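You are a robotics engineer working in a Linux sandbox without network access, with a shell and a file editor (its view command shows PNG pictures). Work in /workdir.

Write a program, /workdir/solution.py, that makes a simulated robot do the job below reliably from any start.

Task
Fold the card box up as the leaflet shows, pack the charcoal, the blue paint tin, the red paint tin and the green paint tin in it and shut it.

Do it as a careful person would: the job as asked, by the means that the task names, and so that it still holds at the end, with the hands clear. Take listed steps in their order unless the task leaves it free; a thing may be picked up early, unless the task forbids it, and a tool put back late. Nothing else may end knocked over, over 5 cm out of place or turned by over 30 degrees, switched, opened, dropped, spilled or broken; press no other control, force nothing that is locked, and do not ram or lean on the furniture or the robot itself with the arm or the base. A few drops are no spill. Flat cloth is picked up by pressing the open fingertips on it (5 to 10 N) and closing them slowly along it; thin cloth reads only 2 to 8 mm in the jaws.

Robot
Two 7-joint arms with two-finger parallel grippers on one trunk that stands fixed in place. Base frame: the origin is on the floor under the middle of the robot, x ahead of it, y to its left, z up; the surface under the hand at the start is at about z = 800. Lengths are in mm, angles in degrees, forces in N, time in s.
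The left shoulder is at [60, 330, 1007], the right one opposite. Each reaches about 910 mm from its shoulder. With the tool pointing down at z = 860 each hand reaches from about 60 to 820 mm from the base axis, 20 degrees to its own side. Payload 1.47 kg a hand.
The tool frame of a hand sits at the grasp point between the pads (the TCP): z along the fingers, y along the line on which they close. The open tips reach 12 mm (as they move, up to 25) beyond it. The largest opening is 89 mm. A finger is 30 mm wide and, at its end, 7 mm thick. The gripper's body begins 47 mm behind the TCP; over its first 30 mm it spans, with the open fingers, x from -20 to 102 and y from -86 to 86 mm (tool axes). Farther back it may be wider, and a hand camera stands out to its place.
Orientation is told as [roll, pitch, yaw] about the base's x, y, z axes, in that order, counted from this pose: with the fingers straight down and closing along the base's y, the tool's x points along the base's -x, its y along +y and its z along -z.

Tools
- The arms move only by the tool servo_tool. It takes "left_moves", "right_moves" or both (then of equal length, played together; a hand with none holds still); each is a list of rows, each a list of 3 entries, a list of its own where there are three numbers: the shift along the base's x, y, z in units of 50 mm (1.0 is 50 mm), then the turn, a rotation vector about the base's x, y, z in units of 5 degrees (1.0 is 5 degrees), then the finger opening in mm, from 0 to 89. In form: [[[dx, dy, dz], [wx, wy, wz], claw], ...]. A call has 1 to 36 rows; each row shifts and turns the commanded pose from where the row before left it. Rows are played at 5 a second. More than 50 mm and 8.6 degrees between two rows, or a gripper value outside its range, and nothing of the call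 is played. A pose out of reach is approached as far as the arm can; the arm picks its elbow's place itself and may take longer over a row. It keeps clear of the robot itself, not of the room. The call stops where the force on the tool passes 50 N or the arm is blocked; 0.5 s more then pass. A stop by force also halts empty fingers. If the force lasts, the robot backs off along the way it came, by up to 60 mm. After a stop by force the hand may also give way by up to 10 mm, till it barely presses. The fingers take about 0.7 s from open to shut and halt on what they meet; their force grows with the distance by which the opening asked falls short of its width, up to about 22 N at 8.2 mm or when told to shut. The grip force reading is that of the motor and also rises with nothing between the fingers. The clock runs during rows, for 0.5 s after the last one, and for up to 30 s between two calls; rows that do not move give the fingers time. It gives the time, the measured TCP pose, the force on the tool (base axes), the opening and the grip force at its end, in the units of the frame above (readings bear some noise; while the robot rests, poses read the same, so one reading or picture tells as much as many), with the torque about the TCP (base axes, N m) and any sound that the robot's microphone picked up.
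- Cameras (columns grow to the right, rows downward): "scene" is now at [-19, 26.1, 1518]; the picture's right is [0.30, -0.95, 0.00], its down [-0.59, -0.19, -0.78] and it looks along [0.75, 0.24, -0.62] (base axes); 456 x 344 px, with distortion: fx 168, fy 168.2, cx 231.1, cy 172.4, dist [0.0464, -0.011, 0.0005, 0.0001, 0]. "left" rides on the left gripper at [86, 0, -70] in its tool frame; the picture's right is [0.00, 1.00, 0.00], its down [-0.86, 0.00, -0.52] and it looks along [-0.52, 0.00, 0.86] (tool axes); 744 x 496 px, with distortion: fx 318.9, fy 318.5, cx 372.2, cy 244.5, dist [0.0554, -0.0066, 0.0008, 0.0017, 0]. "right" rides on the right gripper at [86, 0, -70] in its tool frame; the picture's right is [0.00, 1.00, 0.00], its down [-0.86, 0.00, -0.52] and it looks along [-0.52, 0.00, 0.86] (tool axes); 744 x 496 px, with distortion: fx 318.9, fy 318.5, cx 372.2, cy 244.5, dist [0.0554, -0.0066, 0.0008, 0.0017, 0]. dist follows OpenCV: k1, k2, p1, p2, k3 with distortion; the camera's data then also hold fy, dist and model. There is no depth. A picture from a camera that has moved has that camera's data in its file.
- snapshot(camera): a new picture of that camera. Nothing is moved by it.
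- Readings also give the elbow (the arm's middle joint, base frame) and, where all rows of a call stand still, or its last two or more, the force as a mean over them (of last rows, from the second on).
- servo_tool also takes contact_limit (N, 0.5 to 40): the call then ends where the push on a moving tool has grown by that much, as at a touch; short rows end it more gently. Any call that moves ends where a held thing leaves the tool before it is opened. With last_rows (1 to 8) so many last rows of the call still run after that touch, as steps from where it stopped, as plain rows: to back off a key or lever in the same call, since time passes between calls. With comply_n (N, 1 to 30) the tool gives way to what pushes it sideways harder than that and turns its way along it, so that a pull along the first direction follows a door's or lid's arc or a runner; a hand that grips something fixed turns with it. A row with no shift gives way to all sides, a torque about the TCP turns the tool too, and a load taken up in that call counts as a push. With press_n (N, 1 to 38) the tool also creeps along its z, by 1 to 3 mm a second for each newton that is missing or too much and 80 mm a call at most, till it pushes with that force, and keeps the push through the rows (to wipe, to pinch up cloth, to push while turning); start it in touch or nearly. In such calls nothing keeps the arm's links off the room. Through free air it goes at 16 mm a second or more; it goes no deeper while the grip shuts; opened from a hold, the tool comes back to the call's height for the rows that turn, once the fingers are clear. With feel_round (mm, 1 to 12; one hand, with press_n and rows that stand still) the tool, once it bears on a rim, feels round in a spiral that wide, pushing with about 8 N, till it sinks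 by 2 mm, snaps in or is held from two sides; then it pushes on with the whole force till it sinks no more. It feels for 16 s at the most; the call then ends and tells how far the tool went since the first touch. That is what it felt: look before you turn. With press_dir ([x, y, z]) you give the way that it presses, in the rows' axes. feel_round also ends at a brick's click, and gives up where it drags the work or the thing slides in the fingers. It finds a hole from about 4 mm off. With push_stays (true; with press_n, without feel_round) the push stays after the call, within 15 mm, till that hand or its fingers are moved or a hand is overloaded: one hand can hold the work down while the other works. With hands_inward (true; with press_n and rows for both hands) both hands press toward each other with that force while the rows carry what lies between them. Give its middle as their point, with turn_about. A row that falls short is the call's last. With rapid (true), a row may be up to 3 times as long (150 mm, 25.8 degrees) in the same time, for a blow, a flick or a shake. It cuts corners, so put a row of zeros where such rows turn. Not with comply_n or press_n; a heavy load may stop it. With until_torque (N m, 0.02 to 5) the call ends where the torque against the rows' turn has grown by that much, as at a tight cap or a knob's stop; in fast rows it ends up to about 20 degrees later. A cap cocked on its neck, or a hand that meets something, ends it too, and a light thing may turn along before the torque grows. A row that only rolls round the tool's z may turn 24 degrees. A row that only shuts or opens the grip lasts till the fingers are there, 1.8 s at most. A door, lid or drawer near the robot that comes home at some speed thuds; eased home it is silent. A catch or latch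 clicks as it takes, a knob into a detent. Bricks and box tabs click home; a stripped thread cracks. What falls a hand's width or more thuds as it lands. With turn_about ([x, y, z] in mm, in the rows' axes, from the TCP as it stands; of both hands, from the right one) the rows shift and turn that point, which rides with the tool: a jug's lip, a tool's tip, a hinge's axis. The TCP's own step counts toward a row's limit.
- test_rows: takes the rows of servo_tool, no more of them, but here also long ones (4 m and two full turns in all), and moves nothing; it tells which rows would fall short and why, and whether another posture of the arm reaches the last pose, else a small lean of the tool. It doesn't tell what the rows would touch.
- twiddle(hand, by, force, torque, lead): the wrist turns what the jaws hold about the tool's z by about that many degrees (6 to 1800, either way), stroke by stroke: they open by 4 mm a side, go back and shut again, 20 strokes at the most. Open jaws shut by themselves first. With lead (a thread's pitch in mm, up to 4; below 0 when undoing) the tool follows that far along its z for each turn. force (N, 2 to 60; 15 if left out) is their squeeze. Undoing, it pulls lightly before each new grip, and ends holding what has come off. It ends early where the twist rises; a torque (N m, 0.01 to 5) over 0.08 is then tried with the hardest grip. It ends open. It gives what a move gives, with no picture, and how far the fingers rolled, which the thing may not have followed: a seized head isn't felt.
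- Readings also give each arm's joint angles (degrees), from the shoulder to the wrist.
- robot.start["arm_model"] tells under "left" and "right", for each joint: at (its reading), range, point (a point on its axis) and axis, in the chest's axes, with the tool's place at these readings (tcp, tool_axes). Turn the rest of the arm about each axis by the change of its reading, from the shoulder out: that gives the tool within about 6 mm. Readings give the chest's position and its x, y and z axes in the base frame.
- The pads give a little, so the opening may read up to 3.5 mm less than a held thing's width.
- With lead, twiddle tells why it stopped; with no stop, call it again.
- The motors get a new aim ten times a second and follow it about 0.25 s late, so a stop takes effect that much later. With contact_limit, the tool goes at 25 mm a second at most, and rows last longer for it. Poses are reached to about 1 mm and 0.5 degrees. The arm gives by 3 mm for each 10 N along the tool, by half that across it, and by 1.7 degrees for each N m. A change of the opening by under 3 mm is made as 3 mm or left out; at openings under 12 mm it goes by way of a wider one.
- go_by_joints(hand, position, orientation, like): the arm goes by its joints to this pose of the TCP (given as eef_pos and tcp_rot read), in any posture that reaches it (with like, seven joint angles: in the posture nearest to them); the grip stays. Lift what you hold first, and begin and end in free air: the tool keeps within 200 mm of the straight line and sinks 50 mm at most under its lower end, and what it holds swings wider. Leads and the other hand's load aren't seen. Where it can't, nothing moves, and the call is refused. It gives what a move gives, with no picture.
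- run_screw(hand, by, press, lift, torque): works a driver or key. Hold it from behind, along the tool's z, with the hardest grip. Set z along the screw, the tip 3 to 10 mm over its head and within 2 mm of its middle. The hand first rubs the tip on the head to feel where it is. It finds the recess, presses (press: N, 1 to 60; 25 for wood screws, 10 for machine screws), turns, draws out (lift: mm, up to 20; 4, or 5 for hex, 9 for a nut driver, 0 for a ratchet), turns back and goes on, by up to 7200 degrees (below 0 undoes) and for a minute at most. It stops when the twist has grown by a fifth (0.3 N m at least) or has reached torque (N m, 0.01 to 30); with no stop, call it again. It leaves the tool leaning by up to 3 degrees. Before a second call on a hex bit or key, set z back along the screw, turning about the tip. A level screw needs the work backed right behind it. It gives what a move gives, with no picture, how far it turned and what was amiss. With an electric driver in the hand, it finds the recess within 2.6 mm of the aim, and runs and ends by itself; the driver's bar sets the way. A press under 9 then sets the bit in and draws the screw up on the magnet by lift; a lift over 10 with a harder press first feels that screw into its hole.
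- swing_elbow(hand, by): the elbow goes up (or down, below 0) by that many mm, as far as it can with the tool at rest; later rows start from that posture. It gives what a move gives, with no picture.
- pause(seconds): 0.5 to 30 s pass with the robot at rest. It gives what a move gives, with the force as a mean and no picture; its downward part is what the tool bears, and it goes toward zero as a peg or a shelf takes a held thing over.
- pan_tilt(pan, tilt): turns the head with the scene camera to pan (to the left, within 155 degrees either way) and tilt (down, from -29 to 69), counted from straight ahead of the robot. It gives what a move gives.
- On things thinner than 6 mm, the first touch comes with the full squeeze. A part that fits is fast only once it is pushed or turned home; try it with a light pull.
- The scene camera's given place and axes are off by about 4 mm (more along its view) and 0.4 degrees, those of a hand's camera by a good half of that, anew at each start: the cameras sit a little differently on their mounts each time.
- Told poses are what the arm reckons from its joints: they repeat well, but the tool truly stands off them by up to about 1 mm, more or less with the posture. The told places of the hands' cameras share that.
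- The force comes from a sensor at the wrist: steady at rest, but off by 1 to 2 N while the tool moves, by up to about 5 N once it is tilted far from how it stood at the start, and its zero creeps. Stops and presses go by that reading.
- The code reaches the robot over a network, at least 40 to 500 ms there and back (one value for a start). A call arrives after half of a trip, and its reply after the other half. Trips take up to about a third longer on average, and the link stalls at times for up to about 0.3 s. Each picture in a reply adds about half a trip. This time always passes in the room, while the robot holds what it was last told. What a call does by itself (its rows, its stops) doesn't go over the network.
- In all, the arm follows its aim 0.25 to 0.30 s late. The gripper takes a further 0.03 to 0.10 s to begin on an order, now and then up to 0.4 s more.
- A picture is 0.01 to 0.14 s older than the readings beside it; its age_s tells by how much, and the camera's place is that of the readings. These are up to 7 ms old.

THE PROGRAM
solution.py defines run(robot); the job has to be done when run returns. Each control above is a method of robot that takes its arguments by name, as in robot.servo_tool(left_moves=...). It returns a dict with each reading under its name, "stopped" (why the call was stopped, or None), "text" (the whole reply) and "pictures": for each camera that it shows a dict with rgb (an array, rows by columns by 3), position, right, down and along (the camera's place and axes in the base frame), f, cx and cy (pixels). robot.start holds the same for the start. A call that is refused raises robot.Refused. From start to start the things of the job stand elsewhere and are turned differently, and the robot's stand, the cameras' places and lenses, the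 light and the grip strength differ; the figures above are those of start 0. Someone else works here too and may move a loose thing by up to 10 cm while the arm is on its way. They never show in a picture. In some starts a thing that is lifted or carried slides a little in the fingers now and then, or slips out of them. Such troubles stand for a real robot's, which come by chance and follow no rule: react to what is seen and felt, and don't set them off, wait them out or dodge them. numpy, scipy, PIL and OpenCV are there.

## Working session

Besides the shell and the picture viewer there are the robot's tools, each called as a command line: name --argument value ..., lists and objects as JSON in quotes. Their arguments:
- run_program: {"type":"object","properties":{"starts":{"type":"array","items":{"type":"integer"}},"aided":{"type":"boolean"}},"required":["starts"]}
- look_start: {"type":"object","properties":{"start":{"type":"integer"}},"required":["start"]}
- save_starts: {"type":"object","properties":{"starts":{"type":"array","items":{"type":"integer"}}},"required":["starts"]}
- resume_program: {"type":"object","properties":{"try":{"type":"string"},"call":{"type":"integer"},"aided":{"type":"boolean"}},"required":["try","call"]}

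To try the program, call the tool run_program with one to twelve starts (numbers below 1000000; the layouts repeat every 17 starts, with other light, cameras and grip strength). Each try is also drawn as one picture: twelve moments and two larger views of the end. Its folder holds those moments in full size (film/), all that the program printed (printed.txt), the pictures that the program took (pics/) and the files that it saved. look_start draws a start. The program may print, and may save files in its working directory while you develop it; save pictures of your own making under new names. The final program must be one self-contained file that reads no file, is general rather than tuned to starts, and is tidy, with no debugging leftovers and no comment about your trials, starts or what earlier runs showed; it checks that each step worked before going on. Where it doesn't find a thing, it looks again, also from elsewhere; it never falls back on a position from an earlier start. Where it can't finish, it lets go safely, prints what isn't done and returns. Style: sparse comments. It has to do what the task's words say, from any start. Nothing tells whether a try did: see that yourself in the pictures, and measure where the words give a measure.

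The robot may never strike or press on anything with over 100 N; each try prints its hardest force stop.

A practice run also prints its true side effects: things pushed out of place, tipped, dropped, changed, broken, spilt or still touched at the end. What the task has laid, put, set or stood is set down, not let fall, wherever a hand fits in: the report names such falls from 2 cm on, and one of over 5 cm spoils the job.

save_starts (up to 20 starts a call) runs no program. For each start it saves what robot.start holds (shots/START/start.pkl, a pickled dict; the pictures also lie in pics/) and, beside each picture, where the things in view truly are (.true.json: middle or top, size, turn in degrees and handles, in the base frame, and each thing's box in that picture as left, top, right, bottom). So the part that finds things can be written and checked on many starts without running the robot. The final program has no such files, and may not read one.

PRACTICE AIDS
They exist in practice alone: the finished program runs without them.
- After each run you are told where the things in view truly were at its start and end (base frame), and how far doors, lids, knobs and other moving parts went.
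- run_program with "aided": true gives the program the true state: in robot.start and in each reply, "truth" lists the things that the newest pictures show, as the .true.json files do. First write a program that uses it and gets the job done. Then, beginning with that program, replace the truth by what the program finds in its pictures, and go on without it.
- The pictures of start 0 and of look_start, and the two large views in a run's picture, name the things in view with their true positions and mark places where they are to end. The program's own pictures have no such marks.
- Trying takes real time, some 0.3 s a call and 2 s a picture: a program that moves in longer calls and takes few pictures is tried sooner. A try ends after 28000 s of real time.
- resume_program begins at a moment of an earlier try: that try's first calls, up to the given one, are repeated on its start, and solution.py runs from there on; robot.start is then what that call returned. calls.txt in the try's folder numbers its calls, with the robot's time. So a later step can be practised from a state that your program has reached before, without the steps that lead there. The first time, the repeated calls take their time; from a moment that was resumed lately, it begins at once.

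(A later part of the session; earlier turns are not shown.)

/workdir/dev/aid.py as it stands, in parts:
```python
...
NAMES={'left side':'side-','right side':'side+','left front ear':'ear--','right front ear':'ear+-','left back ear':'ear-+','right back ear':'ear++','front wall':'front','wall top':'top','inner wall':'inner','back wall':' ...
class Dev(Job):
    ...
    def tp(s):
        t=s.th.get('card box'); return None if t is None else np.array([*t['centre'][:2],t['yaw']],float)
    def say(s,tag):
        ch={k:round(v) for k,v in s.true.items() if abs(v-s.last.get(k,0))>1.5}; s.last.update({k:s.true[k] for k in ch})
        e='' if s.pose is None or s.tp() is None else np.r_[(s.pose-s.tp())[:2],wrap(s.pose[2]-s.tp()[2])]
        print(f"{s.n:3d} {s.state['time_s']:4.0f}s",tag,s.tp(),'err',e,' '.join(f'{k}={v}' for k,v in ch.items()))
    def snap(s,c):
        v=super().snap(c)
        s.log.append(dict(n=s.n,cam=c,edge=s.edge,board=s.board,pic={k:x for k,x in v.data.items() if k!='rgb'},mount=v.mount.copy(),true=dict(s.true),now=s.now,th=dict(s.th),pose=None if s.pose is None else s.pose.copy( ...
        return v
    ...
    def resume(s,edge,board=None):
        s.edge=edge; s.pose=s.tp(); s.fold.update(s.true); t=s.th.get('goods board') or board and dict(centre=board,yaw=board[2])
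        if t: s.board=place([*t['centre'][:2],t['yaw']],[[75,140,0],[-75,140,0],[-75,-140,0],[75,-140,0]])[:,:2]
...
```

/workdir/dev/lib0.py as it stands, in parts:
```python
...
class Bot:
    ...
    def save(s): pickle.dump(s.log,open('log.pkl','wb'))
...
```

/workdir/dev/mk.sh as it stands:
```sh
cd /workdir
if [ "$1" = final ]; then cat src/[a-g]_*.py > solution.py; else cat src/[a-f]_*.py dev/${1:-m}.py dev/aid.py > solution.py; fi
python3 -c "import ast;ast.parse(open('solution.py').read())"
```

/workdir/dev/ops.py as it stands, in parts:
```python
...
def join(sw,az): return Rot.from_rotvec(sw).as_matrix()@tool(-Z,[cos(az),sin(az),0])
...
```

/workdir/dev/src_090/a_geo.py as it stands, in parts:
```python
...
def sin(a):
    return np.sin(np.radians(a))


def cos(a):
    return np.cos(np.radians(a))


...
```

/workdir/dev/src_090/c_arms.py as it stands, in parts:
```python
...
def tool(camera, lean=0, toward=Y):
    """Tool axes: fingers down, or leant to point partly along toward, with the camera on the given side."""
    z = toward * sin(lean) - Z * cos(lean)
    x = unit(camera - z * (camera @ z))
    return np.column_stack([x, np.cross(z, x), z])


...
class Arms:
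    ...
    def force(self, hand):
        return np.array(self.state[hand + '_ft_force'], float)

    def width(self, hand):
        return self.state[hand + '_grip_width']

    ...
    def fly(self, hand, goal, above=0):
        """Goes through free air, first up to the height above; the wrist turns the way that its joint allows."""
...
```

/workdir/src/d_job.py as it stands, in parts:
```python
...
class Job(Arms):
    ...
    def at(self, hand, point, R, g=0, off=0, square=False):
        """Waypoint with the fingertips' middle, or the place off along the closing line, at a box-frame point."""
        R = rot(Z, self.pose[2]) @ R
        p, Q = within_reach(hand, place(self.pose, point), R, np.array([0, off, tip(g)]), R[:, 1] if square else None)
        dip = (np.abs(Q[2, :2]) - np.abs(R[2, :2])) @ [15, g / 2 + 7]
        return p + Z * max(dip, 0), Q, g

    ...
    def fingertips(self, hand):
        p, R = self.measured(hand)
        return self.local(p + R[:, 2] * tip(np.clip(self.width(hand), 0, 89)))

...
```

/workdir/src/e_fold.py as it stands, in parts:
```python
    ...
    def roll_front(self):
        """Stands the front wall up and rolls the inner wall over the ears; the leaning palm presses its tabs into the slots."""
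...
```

```bash
cd /workdir && cat runs/104_start118/trace.txt | cut -c1-200; echo ------; cat runs/104_start106/trace.txt | cut -c1-200
```

```text
 10   25s calibrate left [609. 304. -41.] err [-0.5  0.5  0.1] 
 16   39s survey  [609. 304. -41.] err [-0.5  0.5  0.1] 
 30   75s slide  [597. 291.   1.] err [-0.3 -0.1  0.3] 
 37   91s calibrate right [597. 291.   1.] err [-1.2  0.3 -0.2] 
      carried [-0.1  0.   0. ] [-0.3 -0.1 29. ]
      carried [-0.3 -0.1  0.4] [ 2.4 -0.2 29.2]
 64  157s crack left -> 0.0 [607. 292.   0.] err [-8.1  0.9  1.2] side-=3
      asked side- 0 true 3.0
 74  183s fold_side side- FALSE [607. 292.   0.] err [0.2 0.5 0.1] 
fold up the sides: not right yet
 84  205s slide  [585. 282.  -1.] err [-0.5  0.6  0.3] 
      carried [-5.4  0.6  1.2] [-1.1 -1.4 30.8]
103  252s crack left -> -2.8 [591. 285.  -1.] err [-4.3  0.1  0.4] side-=28
      asked side- 91.0 true 90.7
114  279s fold_side side- [592. 285.  -2.] err [-0.3  0.3  0.6] ear--=-28 side-=91 ear-+=-28
124  300s slide  [532. 293.  -5.] err [0.1 0.3 0.6] 
      carried [ 0.   0.  -0.4] [-5.  -3.4 31.4]
      carried [ 2.5 -0.4 -1.7] [-5.  -3.  31.3]
151  366s crack left -> -1.8 [532. 296.  -4.] err [ 1.7  0.1 -0.4] side+=39
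      asked side+ 75.0 true 74.1
161  392s fold_side side+ [533. 296.  -4.] err [-0.3  0.5 -0. ] ear+-=-13 side+=74 ear++=-13
      asked ear-+ 89.0 true 87.6
169  422s fold_ear ear-+ [533. 296.  -4.] err [-0.   0.6 -0. ] side-=88 ear-+=88
      asked ear++ 89.0 true 87.1
177  451s fold_ear ear++ [533. 296.  -4.] err [-0.1  0.7 -0.2] side+=86 ear++=87
      asked ear+- 83.0 true 85.4
194  501s fold_ear ear+- [529. 294.  -4.] err [-0.2  0.1  0.6] ear+-=85
      asked ear-- 89.0 true 87.6
211  553s fold_ear ear-- [527. 290.  -4.] err [-0.6  0.3  0.1] ear--=88
      carried [-3.5  1.1 32.5] [ 1.5 -6.1  5.6]
222  579s crack right -> -3.4 [528. 293.  -3.] err [-1.6 -2.7 -0.9] inner=24 top=4
241  630s raise_front  [528. 297.  -4.] err [-0.3  0.9 -0. ] inner=15 top=27 front=31
   STOPPED: stopped in row 9 (right hand): the held thing left the tool; the commanded pose is now the measured 
262  674s roll_front  FALSE [529. 295.  -4.] err [-1.2  0.5  0.2] inner=71 top=36 side-=90 front=51 side+=88
roll the inner wall into its slots: not right yet
283  719s roll_front  FALSE [529. 294.  -4.] err [-1.4  0.7  0.1] 
roll the inner wall into its slots: not right yet
303  761s roll_front  FALSE [529. 294.  -4.] err [-1.5 -0.2  0. ] 
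roll the inner wall into its slots: not right yet
323  802s roll_front  FALSE [528. 293.  -4.] err [-0.6  0.5  0.1] 
roll the inner wall into its slots: not right yet
Traceback (most recent call last):
  File "solution.py", line 1379, in run
    try: main(s)
         ~~~~^^^
  File "solution.py", line 1321, in main
    for st in s.steps(): s.step(*st)
                         ~~~~~~^^^^^
  File "solution.py", line 1265, in step
    raise Failed('it did not work')
<run_path>.Failed: it did not work
323  802s end [528. 293.  -4.] err [-0.6  0.5  0.1] 
------
 10   24s calibrate left [537. 149.   8.] err [ 0.8  2.4 -0.2] 
 16   35s survey  [537. 149.   8.] err [ 0.8  2.4 -0.2] 
 30   66s slide  [502. 165.   0.] err [ 0.5  2.  -0.3] 
 38   80s slide  [493. 166.   0.] err [ 1.3  2.5 -0.4] 
 45   93s calibrate right [493. 166.   0.] err [ 0.4  0.4 -0.6] 
      carried [-9.6  3.4  7. ] [ 1.9 -0.4 30.3]
 63  134s crack left -> -1.5 [499. 167.  -1.] err [-2.6  3.1  0.7] side-=25
      asked side- 92.0 true 91.6
 73  159s fold_side side- [500. 167.  -1.] err [ 1.   2.8 -0.2] side-=92 ear--=-31 ear-+=-31
 83  179s slide  [444. 162.  -4.] err [1.3 2.7 0.1] 
      carried [7.2 1.4 5. ] [-3.7 -2.  31.7]
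102  222s crack left -> -3.7 [444. 165.  -3.] err [ 3.3  1.5 -0.8] side+=29
      asked side+ 77.0 true 75.8
112  247s fold_side side+ [444. 165.  -3.] err [ 2.4  1.7 -0.3] side+=76 ear++=-16 ear+-=-16
      asked ear-+ 85.0 true 85.5
120  276s fold_ear ear-+ [445. 165.  -3.] err [ 1.2  1.7 -0.4] side-=90 ear-+=86
      asked ear++ 87.0 true 85.6
128  306s fold_ear ear++ [445. 165.  -3.] err [ 2.   1.7 -0.3] side+=87 ear++=86
      asked ear+- 87.0 true 89.2
145  357s fold_ear ear+- [442. 162.  -3.] err [ 2.4  2.3 -0.2] ear+-=89
      asked ear-- 89.0 true 88.8
162  405s fold_ear ear-- [443. 161.  -3.] err [ 1.1  0.1 -0.4] ear--=89
      carried [-0.4  2.2 31.6] [-0.2 -7.6  6.6]
172  431s crack right -> -3.2 [443. 163.  -3.] err [ 1.1 -1.9 -0.4] inner=26
191  481s raise_front  [444. 166.  -4.] err [ 1.3 -0.5  0.5] front=33 top=30 inner=15
   STOPPED: stopped in row 9 (right hand): the held thing left the tool; the commanded pose is now the measured 
   STOPPED: stopped in row 2 (left hand): the force on the tool passed its limit at 50 N (the readings are from 
roll the inner wall into its slots: stopped in row 2 (left hand): the force on the tool passed its limit at 50 N (the readings are from after the stop); the commanded pose is now the measured one
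Traceback (most recent call last):
  File "solution.py", line 1379, in run
    try: main(s)
         ~~~~^^^
  File "solution.py", line 1321, in main
    for st in s.steps(): s.step(*st)
                         ~~~~~~^^^^^
  File "solution.py", line 1256, in step
    self.recover()
    ~~~~~~~~~~~~^^
  File "solution.py", line 1271, in recover
    self.look('left')
    ~~~~~~~~~^^^^^^^^
  File "solution.py", line 1352, in look
    n=s.n; v=super().look(hand,y,asked); k=sum(e['n']>n for e in s.log)
             ~~~~~~~~~~~~^^^^^^^^^^^^^^
  File "solution.py", line 671, in look
    raise Failed('the box is not to be seen')
<run_path>.Failed: the box is not to be seen
216  529s end [ 378. -206.    0.] err [ 67.3 371.5  -3.5] front=86 top=64 inner=82 side+=89
```

```bash
cd /workdir && for s in 102 115 114 109; do echo == $s; grep -n -E "crack right|raise_front|roll_front|STOPPED|click" runs/104_start$s/trace.txt | cut -c1-200; done; ls runs/104_start118 runs/104_start118/pics | head -80
```

```text
== 102
25:184  458s crack right -> -3.6 [439. 350.   0.] err [ 0.7 -2.6 -0.1] inner=26
26:203  509s raise_front  [440. 354.   0.] err [ 0.3 -0.5 -0.2] front=31 top=28 inner=17 side+=85
27:   STOPPED: stopped in row 9 (right hand): the held thing left the tool; the commanded pose is now the measured 
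28:   !! 218 heard: click, click
29:226  551s roll_front  [440. 353.   0.] err [ 0.7 -1.2  0. ] ear--=90 front=90 top=80 inner=99 side+=89 ear+-=90
== 115
25:189  503s crack right -> -3.6 [527. 280.   2.] err [-1.1 -2.4 -1. ] top=5 inner=22
26:208  556s raise_front  [527. 284.   1.] err [-0.4  0.3  0.1] front=32 top=31 inner=13
27:   !! 220 heard: click, click
28:228  599s roll_front  [527. 283.   1.] err [ 0.3 -0.8  0.2] ear--=90 side-=90 front=90 top=83 inner=96 side+=90 ear+-=90
52:   STOPPED: stopped in row 3 (right hand): the held thing left the tool; the commanded pose is now the measured 
60:   STOPPED: stopped in row 4 (right hand): the held thing left the tool; the commanded pose is now the measured 
== 114
24:173  424s crack right -> -3.1 [440. 266.   0.] err [-1.2 -1.5  0.3] top=3 inner=25
25:192  474s raise_front  [441. 270.   0.] err [-0.6  0.4  0.6] front=34 top=29 inner=16 side+=85
26:   STOPPED: stopped in row 2 (right hand): the held thing left the tool; the commanded pose is now the measured 
27:   STOPPED: stopped in row 1 (right hand): the held thing left the tool; the commanded pose is now the measured 
28:   STOPPED: stopped in row 1 (right hand): the held thing left the tool; the commanded pose is now the measured 
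29:   STOPPED: stopped in row 1 (right hand): the held thing left the tool; the commanded pose is now the measured 
30:   STOPPED: stopped in row 2 (right hand): the held thing left the tool; the commanded pose is now the measured 
31:   STOPPED: stopped in row 1 (right hand): the held thing left the tool; the commanded pose is now the measured 
32:   STOPPED: stopped in row 1 (right hand): the held thing left the tool; the commanded pose is now the measured 
33:   STOPPED: stopped in row 1 (right hand): the held thing left the tool; the commanded pose is now the measured 
34:   STOPPED: stopped in row 1 (right hand): the held thing left the tool; the commanded pose is now the measured 
35:   STOPPED: stopped in row 1 (right hand): the held thing left the tool; the commanded pose is now the measured 
36:   STOPPED: stopped in row 1 (right hand): the held thing left the tool; the commanded pose is now the measured 
37:   STOPPED: stopped in row 1 (right hand): the held thing left the tool; the commanded pose is now the measured 
38:   STOPPED: stopped in row 1 (right hand): the held thing left the tool; the commanded pose is now the measured 
39:   STOPPED: stopped in row 1 (right hand): the held thing left the tool; the commanded pose is now the measured 
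40:   STOPPED: stopped in row 1 (right hand): the held thing left the tool; the commanded pose is now the measured 
41:   STOPPED: stopped in row 1 (right hand): the held thing left the tool; the commanded pose is now the measured 
42:   STOPPED: stopped in row 1 (right hand): the held thing left the tool; the commanded pose is now the measured 
43:   STOPPED: stopped in row 1 (right hand): the held thing left the tool; the commanded pose is now the measured 
44:   STOPPED: stopped in row 1 (right hand): the held thing left the tool; the commanded pose is now the measured 
45:   !! 223 heard: click, click
46:231  540s roll_front  [442. 268.   0.] err [-1.   1.1  0.7] ear--=90 front=90 top=80 inner=99 side+=89 ear+-=90
== 109
24:173  474s crack right -> -2.4 [411. 233.  -1.] err [ 0.2 -1.  -0.5] top=2 inner=26
25:192  529s raise_front  [413. 236.  -1.] err [-0.1  1.4 -0.3] front=35 top=29 inner=15
26:   STOPPED: stopped in row 2 (right hand): the held thing left the tool; the commanded pose is now the measured 
27:   !! 205 heard: click, click
28:213  576s roll_front  [412. 234.  -1.] err [0.6 1.3 0. ] front=89 top=89 ear--=91 inner=91 side+=89
57:   STOPPED: stopped in row 4 (right hand): the held thing left the tool; the commanded pose is now the measured 
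runs/104_start118:
calls.txt
film
film.png
log.pkl
pics
printed.txt
solution.py
trace.txt

runs/104_start118/pics:
000_left.json
000_left.png
000_right.json
000_right.png
000_scene.json
000_scene.png
005_left.json
005_left.png
008_left.json
008_left.png
010_left.json
010_left.png
013_left.json
013_left.png
015_left.json
015_left.png
019_right.json
019_right.png
041_left.json
041_left.png
045_right.json
045_right.png
048_right.json
048_right.png
050_right.json
050_right.png
061_left.json
061_left.png
098_left.json
098_left.png
110_left.json
110_left.png
121_left.json
121_left.png
146_left.json
146_left.png
157_left.json
157_left.png
166_left.json
166_left.png
199_left.json
199_left.png
208_left.json
208_left.png
218_left.json
218_left.png
227_left.json
227_left.png
237_left.json
237_left.png
246_right.json
246_right.png
255_right.json
255_right.png
288_right.json
288_right.png
310_right.json
310_right.png
332_right.json
332_right.png
353_right.json
353_right.png
374_right.json
374_right.png
```

```bash
cd /workdir && cat dev/sheet.py; python3 - <<'E'
from PIL import Image
ims=[Image.open(f'runs/104_start118/pics/{n}_right.png') for n in (288,310)]
w,h=ims[0].size
o=Image.new('RGB',(w*2,h))
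for i,m in enumerate(ims): o.paste(m,(i*w,0))
o.save('/tmp/a.png')
E
sed -n 236,268p runs/104_start118/calls.txt | cut -c1-220; cat src/b_model.py
```

```text
import sys,glob,cv2,numpy as np
run=glob.glob(f'runs/{sys.argv[1]}*')[0]; fs=sorted(glob.glob(run+'/pics/*.png'))[3:]
idx=eval(sys.argv[2]); sc=float(sys.argv[3]) if len(sys.argv)>3 else 0.6
ims=[]
for i in idx:
    im=cv2.resize(cv2.imread(fs[i]),(int(744*sc),int(496*sc)),interpolation=cv2.INTER_AREA); cv2.putText(im,f'{i%len(fs)} '+fs[i].split('/')[-1][:-4],(5,15),0,.5,(0,255,255),1); ims.append(im)
n=int(1500//(744*sc))
while len(ims)%n: ims.append(ims[0]*0)
cv2.imwrite('dev/s.png',np.vstack([np.hstack(ims[k:k+n]) for k in range(0,len(ims),n)]))
236 619.4 s pause
237 623.6 s servo_tool
238 626.4 s pause
239 628.6 s servo_tool
240 630.2 s servo_tool
241 630.4 s snapshot
242 633.7 s servo_tool
243 636.5 s servo_tool
244 639.2 s servo_tool
245 642.4 s servo_tool
246 643.4 s servo_tool
247 649.1 s servo_tool
248 651.9 s servo_tool
249 653.4 s servo_tool
250 654.6 s servo_tool
251 655.9 s servo_tool
252 657.2 s servo_tool
253 658.6 s servo_tool
254 661.6 s servo_tool
255 664.5 s servo_tool
256 666.7 s servo_tool
257 668.4 s servo_tool
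258 669.8 s servo_tool
259 671.0 s servo_tool
260 672.2 s servo_tool
261 674.2 s servo_tool
262 674.5 s snapshot
263 677.7 s servo_tool
264 680.7 s servo_tool
265 683.3 s servo_tool
266 685.9 s servo_tool
267 691.6 s servo_tool
268 694.4 s servo_tool
EARS = {'ear' + a + b: (int(a + '1'), int(b + '1')) for a in '+-' for b in '+-'}
HINGES = ['side+', 'side-', *EARS, 'front', 'top', 'inner', 'back', 'lid', 'wing+', 'wing-', 'flap']


def panels(fold):
    """Each panel's middle plane in the box frame: a point of its hinge, the hinge's direction, the way out and the inner normal."""
    out = {'floor': (Z * 1.5, X, Y, Z)}

    def hang(name, point, hinge, flat, normal):
        a = fold[name]
        out[name] = point, hinge, flat * cos(a) + normal * sin(a), normal * cos(a) - flat * sin(a)
        return out[name]
    for e, chain in ((-1, (('front', 51), ('top', 6.3), ('inner', 48))), (1, (('back', 51), ('lid', 153), ('flap', 41)))):
        point, way, normal = Z * 1.5 + Y * e * 81.5, Y * e, Z
        for name, length in chain:
            _, _, way, normal = hang(name, point, X, way, normal)
            point = point + way * length
    for e, s in ((1, '+'), (-1, '-')):
        point, _, way, normal = hang('side' + s, Z * 1.5 + X * e * 91.5, Y, X * e, Z)
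        hang('ear' + s + '+', point + Y * 78, way, Y, normal)
        hang('ear' + s + '-', point - Y * 78, way, -Y, normal)
        point, _, way, normal = out['lid']
        hang('wing' + s, point + X * e * 87, way, X * e, normal)
    return out


CREASE, CUT, STEP = range(3)


def marks(fold):
    """What shows on the card: dark creases, dashed cut edges and steps in shade. Each has its panel, kind and ends."""
    frames, out = panels(fold), []
    flat = lambda *names: all(abs(fold[n]) < 8 for n in names)

    def add(panel, kind, along, away, lift=1.5):
        point, hinge, way, normal = frames[panel]
        out.append((panel, kind, point + np.outer(along * np.ones(2), hinge) + np.outer(away * np.ones(2), way) + normal * lift))
    covered, rolled = fold['lid'] > 45, fold['front'] > 70
    if flat('front'):
        for along in ((-85, -72), (-28, 28), (72, 85)):
            add('floor', CREASE, along, -81.5)
    if flat('front', 'top', 'inner'):
        add('inner', CREASE, (-85, 85), 0.5)
    if rolled:
        add('front', STEP, (-85, 85), 52.5, -1)
        add('inner', STEP, (-85, 85), -1, -1.5)
    else:
        add('floor', CREASE, (34, 66), -76)
        add('floor', CREASE, (-66, -34), -76)
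    if fold['lid'] > 85:
        add('floor', CREASE, (-80, 80), -72.5, 50)
    if not covered:
        if flat('back'):
            add('floor', CREASE, (-85, 85), 81.5)
        add('lid', CREASE, (-82, 82), 0)
        add('lid', CREASE if flat('flap') else STEP, (-76, 76), 153 if flat('flap') else 152)
        if fold['flap'] > 20:
            add('flap', STEP, (-66, 66), 41, 0)
    for e, s in ((1, '+'), (-1, '-')):
        if flat('side' + s):
            add('floor', CREASE, e * 91.5, (-72, 72))
            for k in (1, -1):
                add('floor', CREASE, e * 93, (k * 85, k * 130))
                add('side' + s, CREASE, k * 78.5, (6.5, 46.5))
        if fold['side' + s] > 50:
            add('side' + s, CUT, (-75, 75), 51, 0)
            if not covered:
                add('floor', STEP, e * 90, (-65, 65))
        for ear in ('ear' + s + '+', 'ear' + s + '-'):
            if fold[ear] > 50 and not covered and not (rolled and ear[-1] == '-'):
                add(ear, CUT, 51, (4, 30), 0)
                add(ear, CUT, (50, 44), (32, 54), 0)
        if not covered:
            add('lid', CREASE if flat('wing' + s) else STEP, e * (87 if flat('wing' + s) else 85.5), (12.5, 139.5))
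            if fold['wing' + s] > 50:
                add('wing' + s, CUT, (56, 125), 41, 0)
    return out
```

View /tmp/a.png

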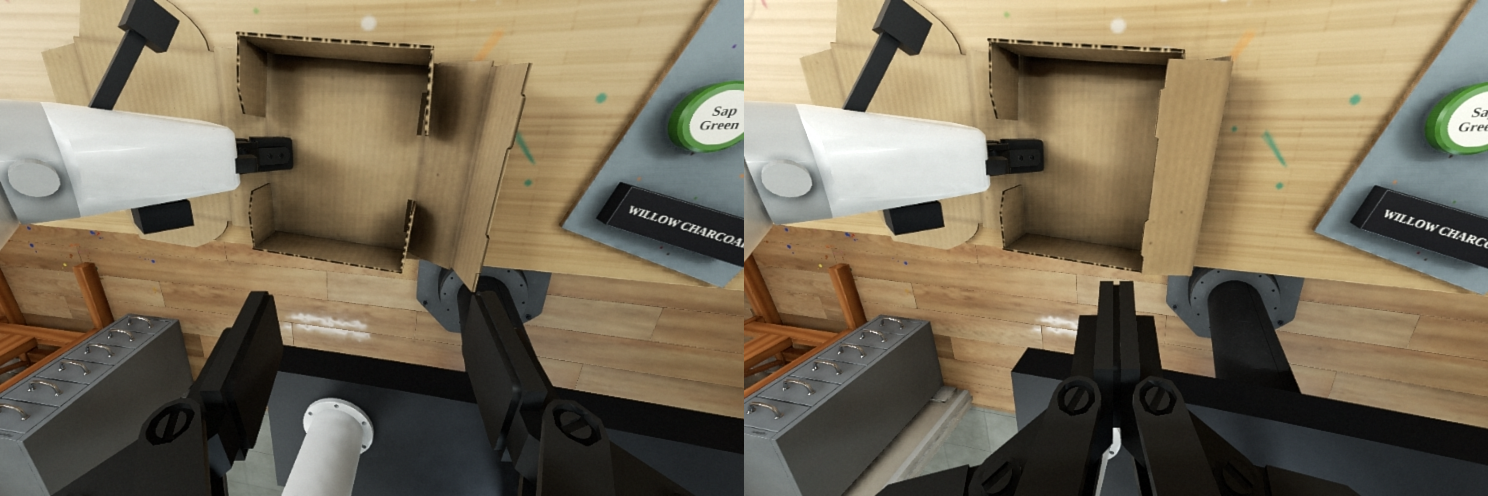

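```bash
cd /workdir && cat > dev/t1.py <<'E'
TRACE=['roll_front']
def main(s):
    s.snap('scene'); far=s.tp()[1]>250
    s.resume(*((420,(582,-37,-109)) if far else (320,(509,-276,-92)))); s.SHOW=('front','top','inner'); s.holding['left']=(0,55)
    s.pose=s.pose+([-0.3,0.9,0] if far else [1.3,-0.5,0.5]); s.say('x')
    path=s.path
    def traced_path(hand,way,*a,**k):
        r=path(hand,way,*a,**k)
        s.snap('left'); print('  ',s.n,' '.join(f"{NAMES[n[9:]]}={x['now']:.0f}" for n,x in s.now.items() if NAMES.get(n[9:]) in s.SHOW),s.tp(),s.force('left'),s.force('right'),s.fingertips('right'),round(s.width('right'),1),s.state['right_gripper_force'],s.state['right_tcp_rot'])
        return r
    s.path=traced_path
    s.roll_front()
E
sh dev/mk.sh t1
```

```text
(no output)
```

resume_program --try "104_start106" --call 191 --aided true

```text
start 106: the program ran to its end; ended at 535 s after 47 calls; force stops 0; side effects: paint parcel is still touched; picture: runs/105_start106/film.png
truly, at the start (base frame, mm): card box middle [537.0, 149.0, 801.0], turned 8.0 degrees; charcoal middle [409.0, -273.0, 819.0], turned -89.0 degrees; card box inside top [536.0, 151.0, 803.0], turned 8.0 degrees; blue paint tin middle [610.0, -244.0, 819.0], turned -102.0 degrees; red paint tin middle [546.0, -312.0, 819.0], turned -87.0 degrees; green paint tin middle [486.0, -240.0, 819.0], turned -72.0 degrees; goods board middle [509.0, -276.0, 804.0], turned -92.0 degrees; card box left side middle [421.0, 133.0, 801.0], turned to 0.0 degrees (shut 90.0, open 0.0); card box left front ear middle [436.0, 27.0, 801.0], turned to -0.0 degrees (shut 90.0, open 0.0); card box left back ear middle [406.0, 239.0, 801.0], turned to 0.0 degrees (shut 90.0,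 open 0.0); card box front wall middle [552.0, 43.0, 801.0], turned to -0.0 degrees (shut 90.0, open 0.0); card box wall top middle [556.0, 15.0, 801.0], turned to -0.0 degrees (shut 90.0, open 0.0); card box inner wall middle [560.0, -14.0, 801.0], turned to -0.0 degrees (shut 90.0, open 0.0); card box back wall middle [522.0, 256.0, 801.0], turned to -0.0 degrees (shut 90.0, open 0.0); card box left lid wing middle [402.0, 345.0, 801.0], turned to 0.0 degrees (shut 90.0, open 0.0); card box right side middle [653.0, 166.0, 801.0], turned to 0.0 degrees (shut 90.0, open 0.0)
truly, at the end (base frame, mm): card box middle [443.0, 165.0, 801.0], turned -4.0 degrees; charcoal middle [409.0, -273.0, 819.0], turned -89.0 degrees; card box inside top [444.0, 166.0, 803.0], turned -4.0 degrees; blue paint tin middle [610.0, -244.0, 819.0], turned -102.0 degrees; red paint tin middle [546.0, -312.0, 819.0], turned -87.0 degrees; green paint tin middle [486.0, -240.0, 819.0], turned -72.0 degrees; card box back wall middle [450.0, 272.0, 802.0], turned to 0.4 degrees (shut 90.0, open 0.0); card box right back ear middle [512.0, 241.0, 827.0], turned to 85.5 degrees (shut 90.0, open 0.0); card box left back ear middle [386.0, 249.0, 827.0], turned to 85.4 degrees (shut 90.0, open 0.0); card box right side middle [535.0, 159.0, 827.0], turned to 89.2 degrees (shut 90.0, open 0.0); card box left side middle [352.0, 171.0, 827.0], turned to 89.9 degrees (shut 90.0, open 0.0); card box lid middle [457.0, 373.0, 802.0], turned to -0.5 degrees (shut 90.0, open 0.0); card box inner wall middle [439.0, 90.0, 828.0], turned to 90.8 degrees (shut 90.0, open 0.0); card box wall top middle [438.0, 86.0, 853.0], turned to 88.4 degrees (shut 90.0, open 0.0); card box front wall middle [438.0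, 83.0, 827.0], turned to 89.4 degrees (shut 90.0, open 0.0); card box right front ear middle [501.0, 82.0, 827.0], turned to 89.6 degrees (shut 90.0, open 0.0)
truly, parts that move: card box left side turns from 90 (shut) to 0 (open) degrees: 0 at the start, 0 to 154.8 on the way, 89.9 at the end; card box left front ear turns from 90 (shut) to 0 (open) degrees: -0 at the start, -58.9 to 150 on the way, 90.9 at the end; card box left back ear turns from 90 (shut) to 0 (open) degrees: 0 at the start, -58.9 to 144.8 on the way, 85.4 at the end; card box front wall turns from 90 (shut) to 0 (open) degrees: -0 at the start, -0.1 to 90.6 on the way, 89.4 at the end; card box wall top turns from 90 (shut) to 0 (open) degrees: -0 at the start, -1.2 to 88.4 on the way, 88.4 at the end; card box inner wall turns from 90 (shut) to 0 (open) degrees: -0 at the start, -0 to 109.8 on the way, 90.8 at the end; card box back wall turns from 90 (shut) to 0 (open) degrees: -0 at the start, -0 to 1 on the way, 0.4 at the end; card box left lid wing turns from 90 (shut) to 0 (open) degrees: 0 at the start, 0 to 0 on the way, 0 at the end
   STOPPED: stopped in row 9 (right hand): the held thing left the tool; the commanded pose is now the measure   look took 6 FALSE
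 47  534s roll_front  FALSE [443. 165.  -4.] err [ 2.4 -1.5  0.5] side+=89 ear--=91 front=89 inner=91 top=88
```

resume_program --try "104_start118" --call 241 --aided true

```text
start 118: the program ran to its end; ended at 682 s after 41 calls; force stops 0; side effects: paint parcel is still touched; picture: runs/106_start118/film.png
truly, at the start (base frame, mm): card box middle [609.0, 304.0, 801.0], turned -41.0 degrees; charcoal middle [487.0, -5.0, 819.0], turned -106.0 degrees; card box inside top [610.0, 305.0, 803.0], turned -41.0 degrees; blue paint tin middle [688.0, -36.0, 819.0], turned -119.0 degrees; red paint tin middle [607.0, -82.0, 819.0], turned -104.0 degrees; green paint tin middle [570.0, 4.0, 819.0], turned -89.0 degrees; goods board middle [582.0, -37.0, 804.0], turned -109.0 degrees; card box left front ear middle [450.0, 300.0, 801.0], turned to -0.0 degrees (shut 90.0, open 0.0); card box inner wall middle [501.0, 180.0, 801.0], turned to -0.0 degrees (shut 90.0, open 0.0); card box wall top middle [519.0, 201.0, 801.0], turned to -0.0 degrees (shut 90.0, open 0.0); card box left side middle [520.0, 381.0, 801.0], turned to 0.0 degrees (shut 90.0, open 0.0); card box front wall middle [538.0, 223.0, 801.0], turned to -0.0 degrees (shut 90.0, open 0.0); card box right front ear middle [627.0, 146.0, 801.0], turned to -0.0 degrees (shut 90.0, open 0.0); rinsing jar middle [770.0, -320.0, 850.0], turned 90.0 degrees; card box left back ear middle [590.0, 461.0, 801.0], turned to 0.0 degrees (shut 90.0, open 0.0)
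truly, at the end (base frame, mm): card box middle [528.0, 296.0, 801.0], turned -4.0 degrees; charcoal middle [487.0, -5.0, 819.0], turned -106.0 degrees; card box inside top [528.0, 297.0, 803.0], turned -4.0 degrees; blue paint tin middle [688.0, -36.0, 819.0], turned -119.0 degrees; red paint tin middle [607.0, -82.0, 819.0], turned -104.0 degrees; green paint tin middle [570.0, 4.0, 819.0], turned -89.0 degrees; card box back wall middle [536.0, 403.0, 802.0], turned to 0.3 degrees (shut 90.0, open 0.0); card box right back ear middle [597.0, 370.0, 828.0], turned to 87.0 degrees (shut 90.0, open 0.0); card box left back ear middle [471.0, 379.0, 827.0], turned to 87.4 degrees (shut 90.0, open 0.0); card box right side middle [620.0, 289.0, 827.0], turned to 88.9 degrees (shut 90.0, open 0.0); card box left side middle [436.0, 302.0, 827.0], turned to 89.3 degrees (shut 90.0, open 0.0); card box lid middle [543.0, 504.0, 802.0], turned to -0.4 degrees (shut 90.0, open 0.0); card box inner wall middle [523.0, 221.0, 828.0], turned to 98.1 degrees (shut 90.0, open 0.0); card box wall top middle [522.0, 217.0, 853.0], turned to 81.0 degrees (shut 90.0, open 0.0); card box front wall middle [522.0, 214.0, 827.0], turned to 89.5 degrees (shut 90.0, open 0.0); card box right front ear middle [585.0, 213.0, 828.0], turned to 89.6 degrees (shut 90.0, open 0.0)
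truly, parts that move: card box left front ear turns from 90 (shut) to 0 (open) degrees: -0 at the start, -54.2 to 148 on the way, 90.1 at the end; card box inner wall turns from 90 (shut) to 0 (open) degrees: -0 at the start, -0 to 110.3 on the way, 98.1 at the end; card box wall top turns from 90 (shut) to 0 (open) degrees: -0 at the start, -0 to 81 on the way, 81 at the end; card box left side turns from 90 (shut) to 0 (open) degrees: 0 at the start, 0 to 153.4 on the way, 89.3 at the end; card box front wall turns from 90 (shut) to 0 (open) degrees: -0 at the start, -0.1 to 90.6 on the way, 89.5 at the end; card box right front ear turns from 90 (shut) to 0 (open) degrees: -0 at the start, -28.9 to 144.3 on the way, 89.6 at the end; card box left back ear turns from 90 (shut) to 0 (open) degrees: 0 at the start, -54.1 to 147.7 on the way, 87.4 at the end; card box back wall turns from 90 (shut) to 0 (open) degrees: -0 at the start, -0 to 0.3 on the way, 0.3 at the end
   STOPPED: stopped in row 9 (right hand): the held thing left the tool; the commanded pose is now the measure   look took 2 FALSE
```

```bash
cd /workdir; cat runs/105_start106/trace.txt | cut -c1-200; echo; cat runs/106_start118/trace.txt | cut -c1-200
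```

```text
  1  482s x [444. 166.  -4.] err [ 1.3 -0.5  0.5] ear++=86 ear-+=85 side+=86 side-=89 ear+-=89 ear--=89 front=33
   3 inner=15 top=30 front=33 [444. 166.  -4.] [-0.1  5.9 31.4] [-0.1 -0.8 -0.4] [   1.4 -187.9  124.1] 44.0 0.0 [-39.9, 0.1, 176.4]
   5 inner=31 top=49 front=40 [444. 166.  -4.] [ 0.1  5.  31.6] [ 0.1 -1.6  0.8] [   0.3 -128.1   52.9] 44.0 0.2 [-39.9, 0.2, 176.9]
   7 top=41 inner=26 front=88 [444. 166.  -3.] [ 0.1  5.  31.5] [-0.9 -3.4  0.3] [  0.3 -67.1  60. ] 44.4 1.5 [-39.7, 0.1, 176.8]
   STOPPED: stopped in row 9 (right hand): the held thing left the tool; the commanded pose is now the measured 
   10 top=74 inner=53 front=90 [444. 166.  -3.] [ 0.1  4.7 31.2] [ 2.2 -1.5  2.5] [  1.7 -65.1  34.5] 36.4 1.6 [-0.1, 0.0, 176.5]
   12 inner=110 front=90 top=70 [443. 165.  -4.] [-0.4  3.6 32.3] [ 2.9  3.3 -5.6] [ -0.5 -79.2  10.6] 9.6 11.2 [0.2, 0.0, 176.3]
   14 inner=106 front=90 top=73 [443. 165.  -4.] [ 0.2  3.2 31.1] [-0.5 -2.8 -1.9] [ 25.3 -78.   22. ] 13.2 0.9 [0.0, 44.8, 176.5]
   16 inner=104 front=90 top=75 [443. 165.  -4.] [ 0.1  3.3 31.3] [-0.5 -3.8  2.9] [ 25.2 -77.6  19.1] 13.2 1.4 [0.0, 44.7, 176.4]
   18 inner=99 front=90 top=80 [443. 165.  -4.] [ 0.2  3.3 31.1] [-2.4 -4.   6. ] [ 25.1 -77.8  17.7] 13.6 1.7 [-0.1, 44.4, 176.3]
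   20 inner=99 front=90 top=80 [443. 165.  -4.] [ 0.4  3.4 30.8] [-3.3 -5.4 10.7] [ 25.  -77.4  17.1] 13.6 2.5 [-0.2, 44.2, 176.3]
   22 inner=99 front=90 top=80 [443. 165.  -4.] [ 0.6  3.4 30.8] [-4.4 -6.5 14.8] [ 25.  -77.   16.6] 14.0 3.0 [-0.2, 44.1, 176.3]
   24 inner=98 front=90 top=82 [443. 165.  -4.] [ 0.8  3.5 30.5] [-5.9 -8.8 18.5] [ 25.  -79.7  16.5] 9.6 28.1 [0.1, 44.0, 175.8]
   26 inner=97 front=90 top=82 [443. 165.  -4.] [ 0.5  3.2 30.9] [-1.5 -3.8 12.6] [ 25.1 -77.4  15.7] 17.2 0.0 [-0.8, 43.7, 175.9]
   28 top=82 inner=97 front=90 [443. 165.  -4.] [ 0.   3.3 31.4] [ 0.1 -1.  -0.5] [ 25.3 -78.6 100.2] 40.4 0.0 [0.1, 44.9, 176.6]
   30 top=82 inner=97 front=90 [443. 165.  -4.] [-0.5  3.3 31.9] [ 0.  -1.  -0.4] [  0.7 -77.3  60.1] 0.0 20.5 [-0.2, -0.2, 176.6]
   32 top=82 inner=97 front=90 [443. 165.  -4.] [ 0.2  3.2 31.2] [-0.8 -2.1  3.7] [  1.3 -76.8  55.7] 0.0 20.7 [-0.2, -0.1, 176.6]
   34 top=82 inner=97 front=90 [443. 165.  -4.] [ 0.5  3.2 30.8] [-3.4 -4.  11.4] [  1.1 -75.6  55.8] 0.0 22.1 [-0.4, 0.0, 176.6]
   36 top=84 inner=96 front=91 [443. 165.  -4.] [ 0.9  3.3 30.4] [-5.7 -6.5 17.7] [  1.1 -75.5  55.6] 0.0 22.1 [-0.4, 0.0, 176.6]
   38 top=88 inner=91 front=91 [443. 165.  -4.] [ 1.   3.2 30.2] [-7.5 -8.5 22.1] [  1.  -75.5  54.5] 0.0 21.5 [-0.5, 0.0, 176.6]
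   40 inner=91 top=88 front=89 [443. 165.  -4.] [-0.1  3.1 31.6] [ 0.2 -1.  -0.4] [ 10.4 -30.7 233.5] 0.0 20.7 [0.1, -0.4, -179.9]
   43 inner=91 top=88 front=89 [443. 165.  -4.] [ 0.   2.9 31.4] [ 0.1 -0.9 -0.5] [ 10.8 -30.8 233.5] 0.0 20.9 [0.1, -0.3, -179.9]
   46 inner=91 top=88 front=89 [443. 165.  -4.] [-0.1  3.2 31.3] [ 0.3 -0.9 -0.6] [ 18.6 -54.  262.9] 0.0 20.3 [-0.2, -0.2, 155.2]
   look took 6 FALSE
 47  534s roll_front  FALSE [443. 165.  -4.] err [ 2.4 -1.5  0.5] side+=89 ear--=91 front=89 inner=91 top=88

  1  630s x [528. 297.  -4.] err [-0.3  0.9  0. ] ear-+=88 ear++=87 side+=85 side-=88 ear--=88 ear+-=85 front=31
   3 inner=15 top=27 front=31 [528. 297.  -4.] [-2.1  4.9 33.1] [-0.6 -0.1 -0.6] [   0.3 -188.2  123.9] 44.0 0.1 [-40.3, -0.1, 175.8]
   5 inner=35 top=43 front=42 [528. 297.  -4.] [-1.8  5.  33.1] [-1.4 -1.1  0.7] [  -0.2 -128.2   52.4] 44.0 0.0 [-40.3, -0.2, 175.9]
   7 top=37 inner=28 front=89 [528. 297.  -4.] [-1.9  4.8 33.2] [-0.5 -2.6  0.8] [ -0.  -67.5  59.6] 44.4 1.0 [-40.1, -0.2, 175.9]
   STOPPED: stopped in row 9 (right hand): the held thing left the tool; the commanded pose is now the measured 
   10 top=63 inner=60 front=90 [528. 296.  -4.] [-2.   4.4 33.6] [ 1.6 -0.5  4. ] [  1.4 -64.7  38.8] 37.6 1.4 [-0.4, 11.1, 176.0]
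   12 inner=110 front=90 top=70 [528. 296.  -4.] [-2.6  3.5 33.9] [ 2.9  0.6 -3.2] [ -0.  -80.1  12.1] 9.2 9.8 [0.1, 5.3, 175.9]
   14 inner=104 front=89 top=70 [528. 296.  -4.] [-2.   3.5 33.4] [-0.3 -1.   0.6] [ 23.2 -78.2  20.7] 14.0 2.8 [-0.5, 44.8, 175.5]
   16 inner=103 front=90 top=71 [528. 296.  -4.] [-1.6  3.7 32.6] [-2.  -3.9  4.3] [ 24.  -78.   20.9] 14.4 3.6 [-0.5, 45.1, 175.4]
   18 inner=103 front=90 top=71 [528. 296.  -4.] [-1.5  3.5 32.7] [-2.2 -5.   7. ] [ 24.5 -77.9  19.8] 14.4 4.4 [-0.6, 45.1, 175.3]
   20 inner=102 front=90 top=71 [528. 296.  -4.] [-1.3  3.4 32.4] [-1.9 -5.1  9.6] [ 25.2 -77.8  18.8] 14.4 3.7 [-0.8, 45.0, 175.1]
   22 inner=102 front=90 top=71 [528. 296.  -4.] [-1.4  3.8 32.3] [-3.  -6.3 12.3] [ 25.4 -77.7  18.2] 14.4 4.4 [-0.9, 44.8, 175.1]
   24 inner=109 front=90 top=71 [528. 296.  -4.] [-0.9  3.8 31.8] [-5.3 -9.3 14. ] [ 25.3 -80.3  17.9] 9.6 24.5 [0.1, 44.6, 175.6]
   !! 25 heard: click, click
   26 inner=99 front=90 top=80 [528. 296.  -4.] [-1.6  3.5 32.7] [ 2.9 -0.5  9.7] [ 26.  -76.9  16.2] 17.2 0.2 [-0.9, 44.3, 175.4]
   28 top=80 inner=99 front=90 [528. 296.  -4.] [-1.7  3.3 32.5] [1.7 0.2 0.7] [ 25.  -78.3  99.9] 40.4 0.1 [-0.1, 45.2, 176.0]
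   30 top=80 inner=99 front=90 [528. 296.  -4.] [-1.9  3.5 32.8] [ 0.6 -0.4 -0.3] [ -0.1 -76.9  61.7] 0.0 23.1 [-0.2, 9.1, 175.9]
   32 top=80 inner=99 front=90 [528. 296.  -4.] [-1.7  3.3 32.7] [-0.3 -1.2  4.1] [ -0.4 -76.5  57.4] 0.0 22.3 [-0.2, 8.0, 176.0]
   34 top=80 inner=99 front=90 [528. 296.  -4.] [-1.5  3.2 32.5] [-0.5 -0.8  8.4] [ -0.4 -75.9  57.2] 0.0 22.3 [-0.6, 8.1, 175.9]
   36 top=80 inner=99 front=90 [528. 296.  -4.] [-1.3  3.5 32.1] [-2.2 -3.  13.2] [ -0.4 -75.7  56.9] 0.0 22.9 [-0.7, 8.1, 175.9]
   38 top=81 inner=98 front=90 [528. 296.  -4.] [-1.1  3.6 31.8] [-3.3 -4.6 16.9] [ -0.5 -75.7  56.8] 0.0 23.0 [-0.7, 8.0, 175.9]
   40 inner=98 top=81 front=90 [528. 296.  -4.] [-1.8  3.5 32.8] [-0.1 -0.2 -0.9] [-21.5 -75.8 225.2] 0.0 22.6 [-11.7, 9.6, 179.0]
   look took 2 FALSE
 41  681s roll_front  [528. 296.  -4.] err [-2.2  0.   0.1] side+=89 ear--=90 ear+-=90 front=90 inner=98 top=81
```

```bash
cd /workdir; sed -n 190,218p runs/104_start106/calls.txt | cut -c1-120; ls runs/104_start106/pics/*.png | tail -12; python3 dev/sheet.py 104_start106 "range(-9,0)" 0.66
```

```text
190 481.4 s servo_tool
191 481.7 s snapshot
192 485.0 s servo_tool
193 488.6 s servo_tool
194 491.1 s servo_tool
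195 494.4 s servo_tool
196 495.3 s servo_tool
197 500.6 s servo_tool
198 501.6 s servo_tool
199 503.7 s servo_tool
200 505.8 s servo_tool
201 507.8 s servo_tool
202 511.1 s servo_tool
203 512.8 s servo_tool
204 513.0 s snapshot
205 514.7 s servo_tool
206 515.0 s snapshot
207 517.3 s servo_tool
208 517.5 s snapshot
209 519.8 s servo_tool
210 520.0 s snapshot
211 522.2 s servo_tool
212 522.4 s snapshot
213 526.3 s servo_tool
214 526.5 s snapshot
215 528.7 s servo_tool
216 528.9 s snapshot
runs/104_start106/pics/171_left.png
runs/104_start106/pics/181_left.png
runs/104_start106/pics/191_right.png
runs/104_start106/pics/200_right.png
runs/104_start106/pics/232_right.png
runs/104_start106/pics/246_left.png
runs/104_start106/pics/248_left.png
runs/104_start106/pics/250_left.png
runs/104_start106/pics/252_left.png
runs/104_start106/pics/254_left.png
runs/104_start106/pics/256_left.png
runs/104_start106/pics/259_left.png
```

View /workdir/dev/s.png

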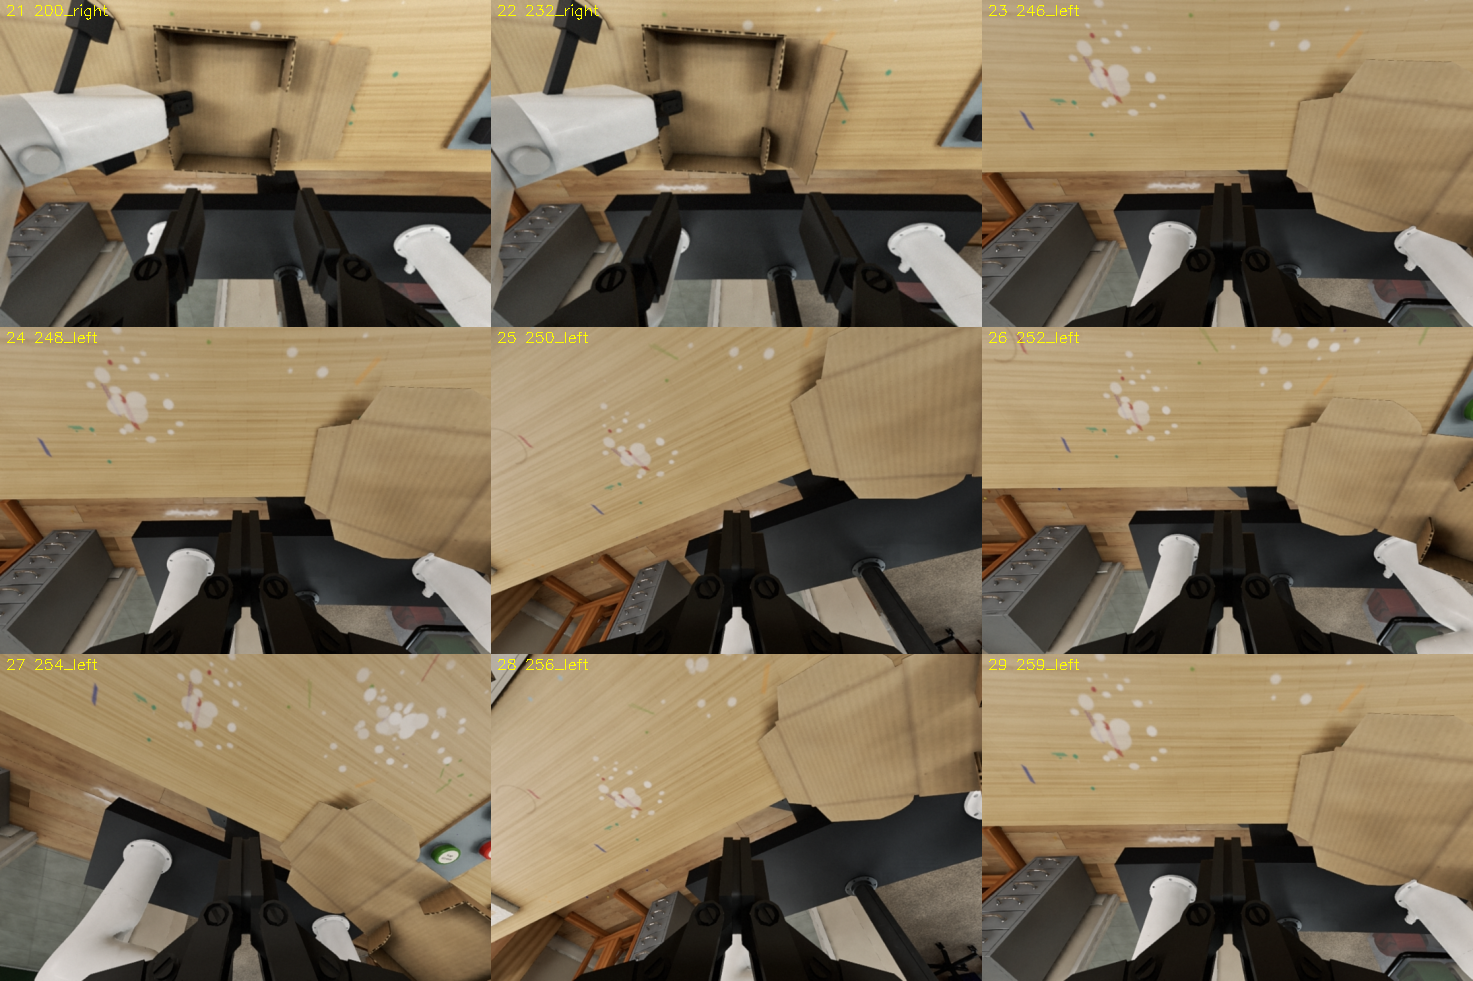

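```bash
cd /workdir && cat > dev/t1.py <<'E'
TRACE=[]
def main(s):
    s.snap('scene'); far=s.tp()[1]>250
    s.resume(*((420,(582,-37,-109)) if far else (320,(509,-276,-92)))); s.SHOW=('front','top','inner'); s.holding['left']=(0,55)
    s.pose=s.pose+[-1.2,0.5,0.2]; s.say('x')
    self,hand=s,'right'
    def st(t):
        s.snap('scene'); a={NAMES[n[9:]]:x['now'] for n,x in s.now.items() if NAMES.get(n[9:]) in s.SHOW}
        f,tp,i=(s.true[k] for k in s.SHOW)
        tipy=-81.5-51*cos(f)-6.3*cos(f+tp)-51*cos(f+tp+i); tipz=1.5+51*sin(f)+6.3*sin(f+tp)+51*sin(f+tp+i)
        print('  ',s.n,t,len(a),f'{f:.1f} {tp:.1f} {i:.1f} tab {tipy:.1f} {tipz:.1f}',s.tp(),s.force('left'),s.force('right'),s.fingertips('right'),round(s.width('right'),1),s.state['right_gripper_force'])
    tilted = lambda y, z, tilt: self.at(hand, [0, y, z], tool(X, tilt, Y), 44, 22, True)
    def jaws(inner, outer, z, lean=0):
        return self.at(hand, [lean * 0.55, (inner + outer) / 2, z + 15 * sin(lean)], tool(X, lean, X), inner - outer, 0, True)
    self.fly(hand, tilted(-205, 110, 40), 140)
    self.path(hand, [tilted(-205, 48, 40), tilted(-145, 38, 40)], step=15)
    self.path(hand, [tilted(-83.5 - 44 * cos(a), 1.5 + 44 * sin(a), 40) for a in range(40, 91, 10)], step=8); st('up')
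    self.path(hand, [tilted(-83.5, 45, 0), jaws(-46, -84, 32)], step=5); st('over')
    squeeze = ((-49, 22), (-51, 12), (-54, 6), (-58, 6), (-62, 8), (-66, 9), (-70, 11), (-73, 13), (-77, 14), (-77, 14))
    for k in (0,3,6):
        self.path(hand, [jaws(y, -83.5, z) for y, z in squeeze[k:k+3+(k==6)] for _ in (0, 1)], step=5); st('squeeze')
    self.path(hand, [jaws(-73, -86, 14)] * 2 + [jaws(-73, -86, 12, 45)], step=5, turn=5); st('lean')
    for z in (7, 4, 1, -2, -5, -8, -11):
        self.path(hand, [jaws(-73, -86, z, 45)], step=2); st(f'z{z}')
        if self.force(hand)[2] > 26: break
    for d in (-1,-2,-3,-1,1,2,0):
        self.path(hand, [jaws(-73+d, -86+d, z, 45)], step=2); st(f'd{d}')
    self.path(hand, [jaws(-78.5, -78.5, z, 45)] * 3); st('pinch')
    self.path(hand, [jaws(-70, -87, z, 45)] * 6); st('open')
    self.path(hand, [jaws(-58, -98, 14, 45)] * 2 + [jaws(-58, -98, 90, 45)], step=20); st('off')
E
sh dev/mk.sh t1
```

```text
(no output)
```

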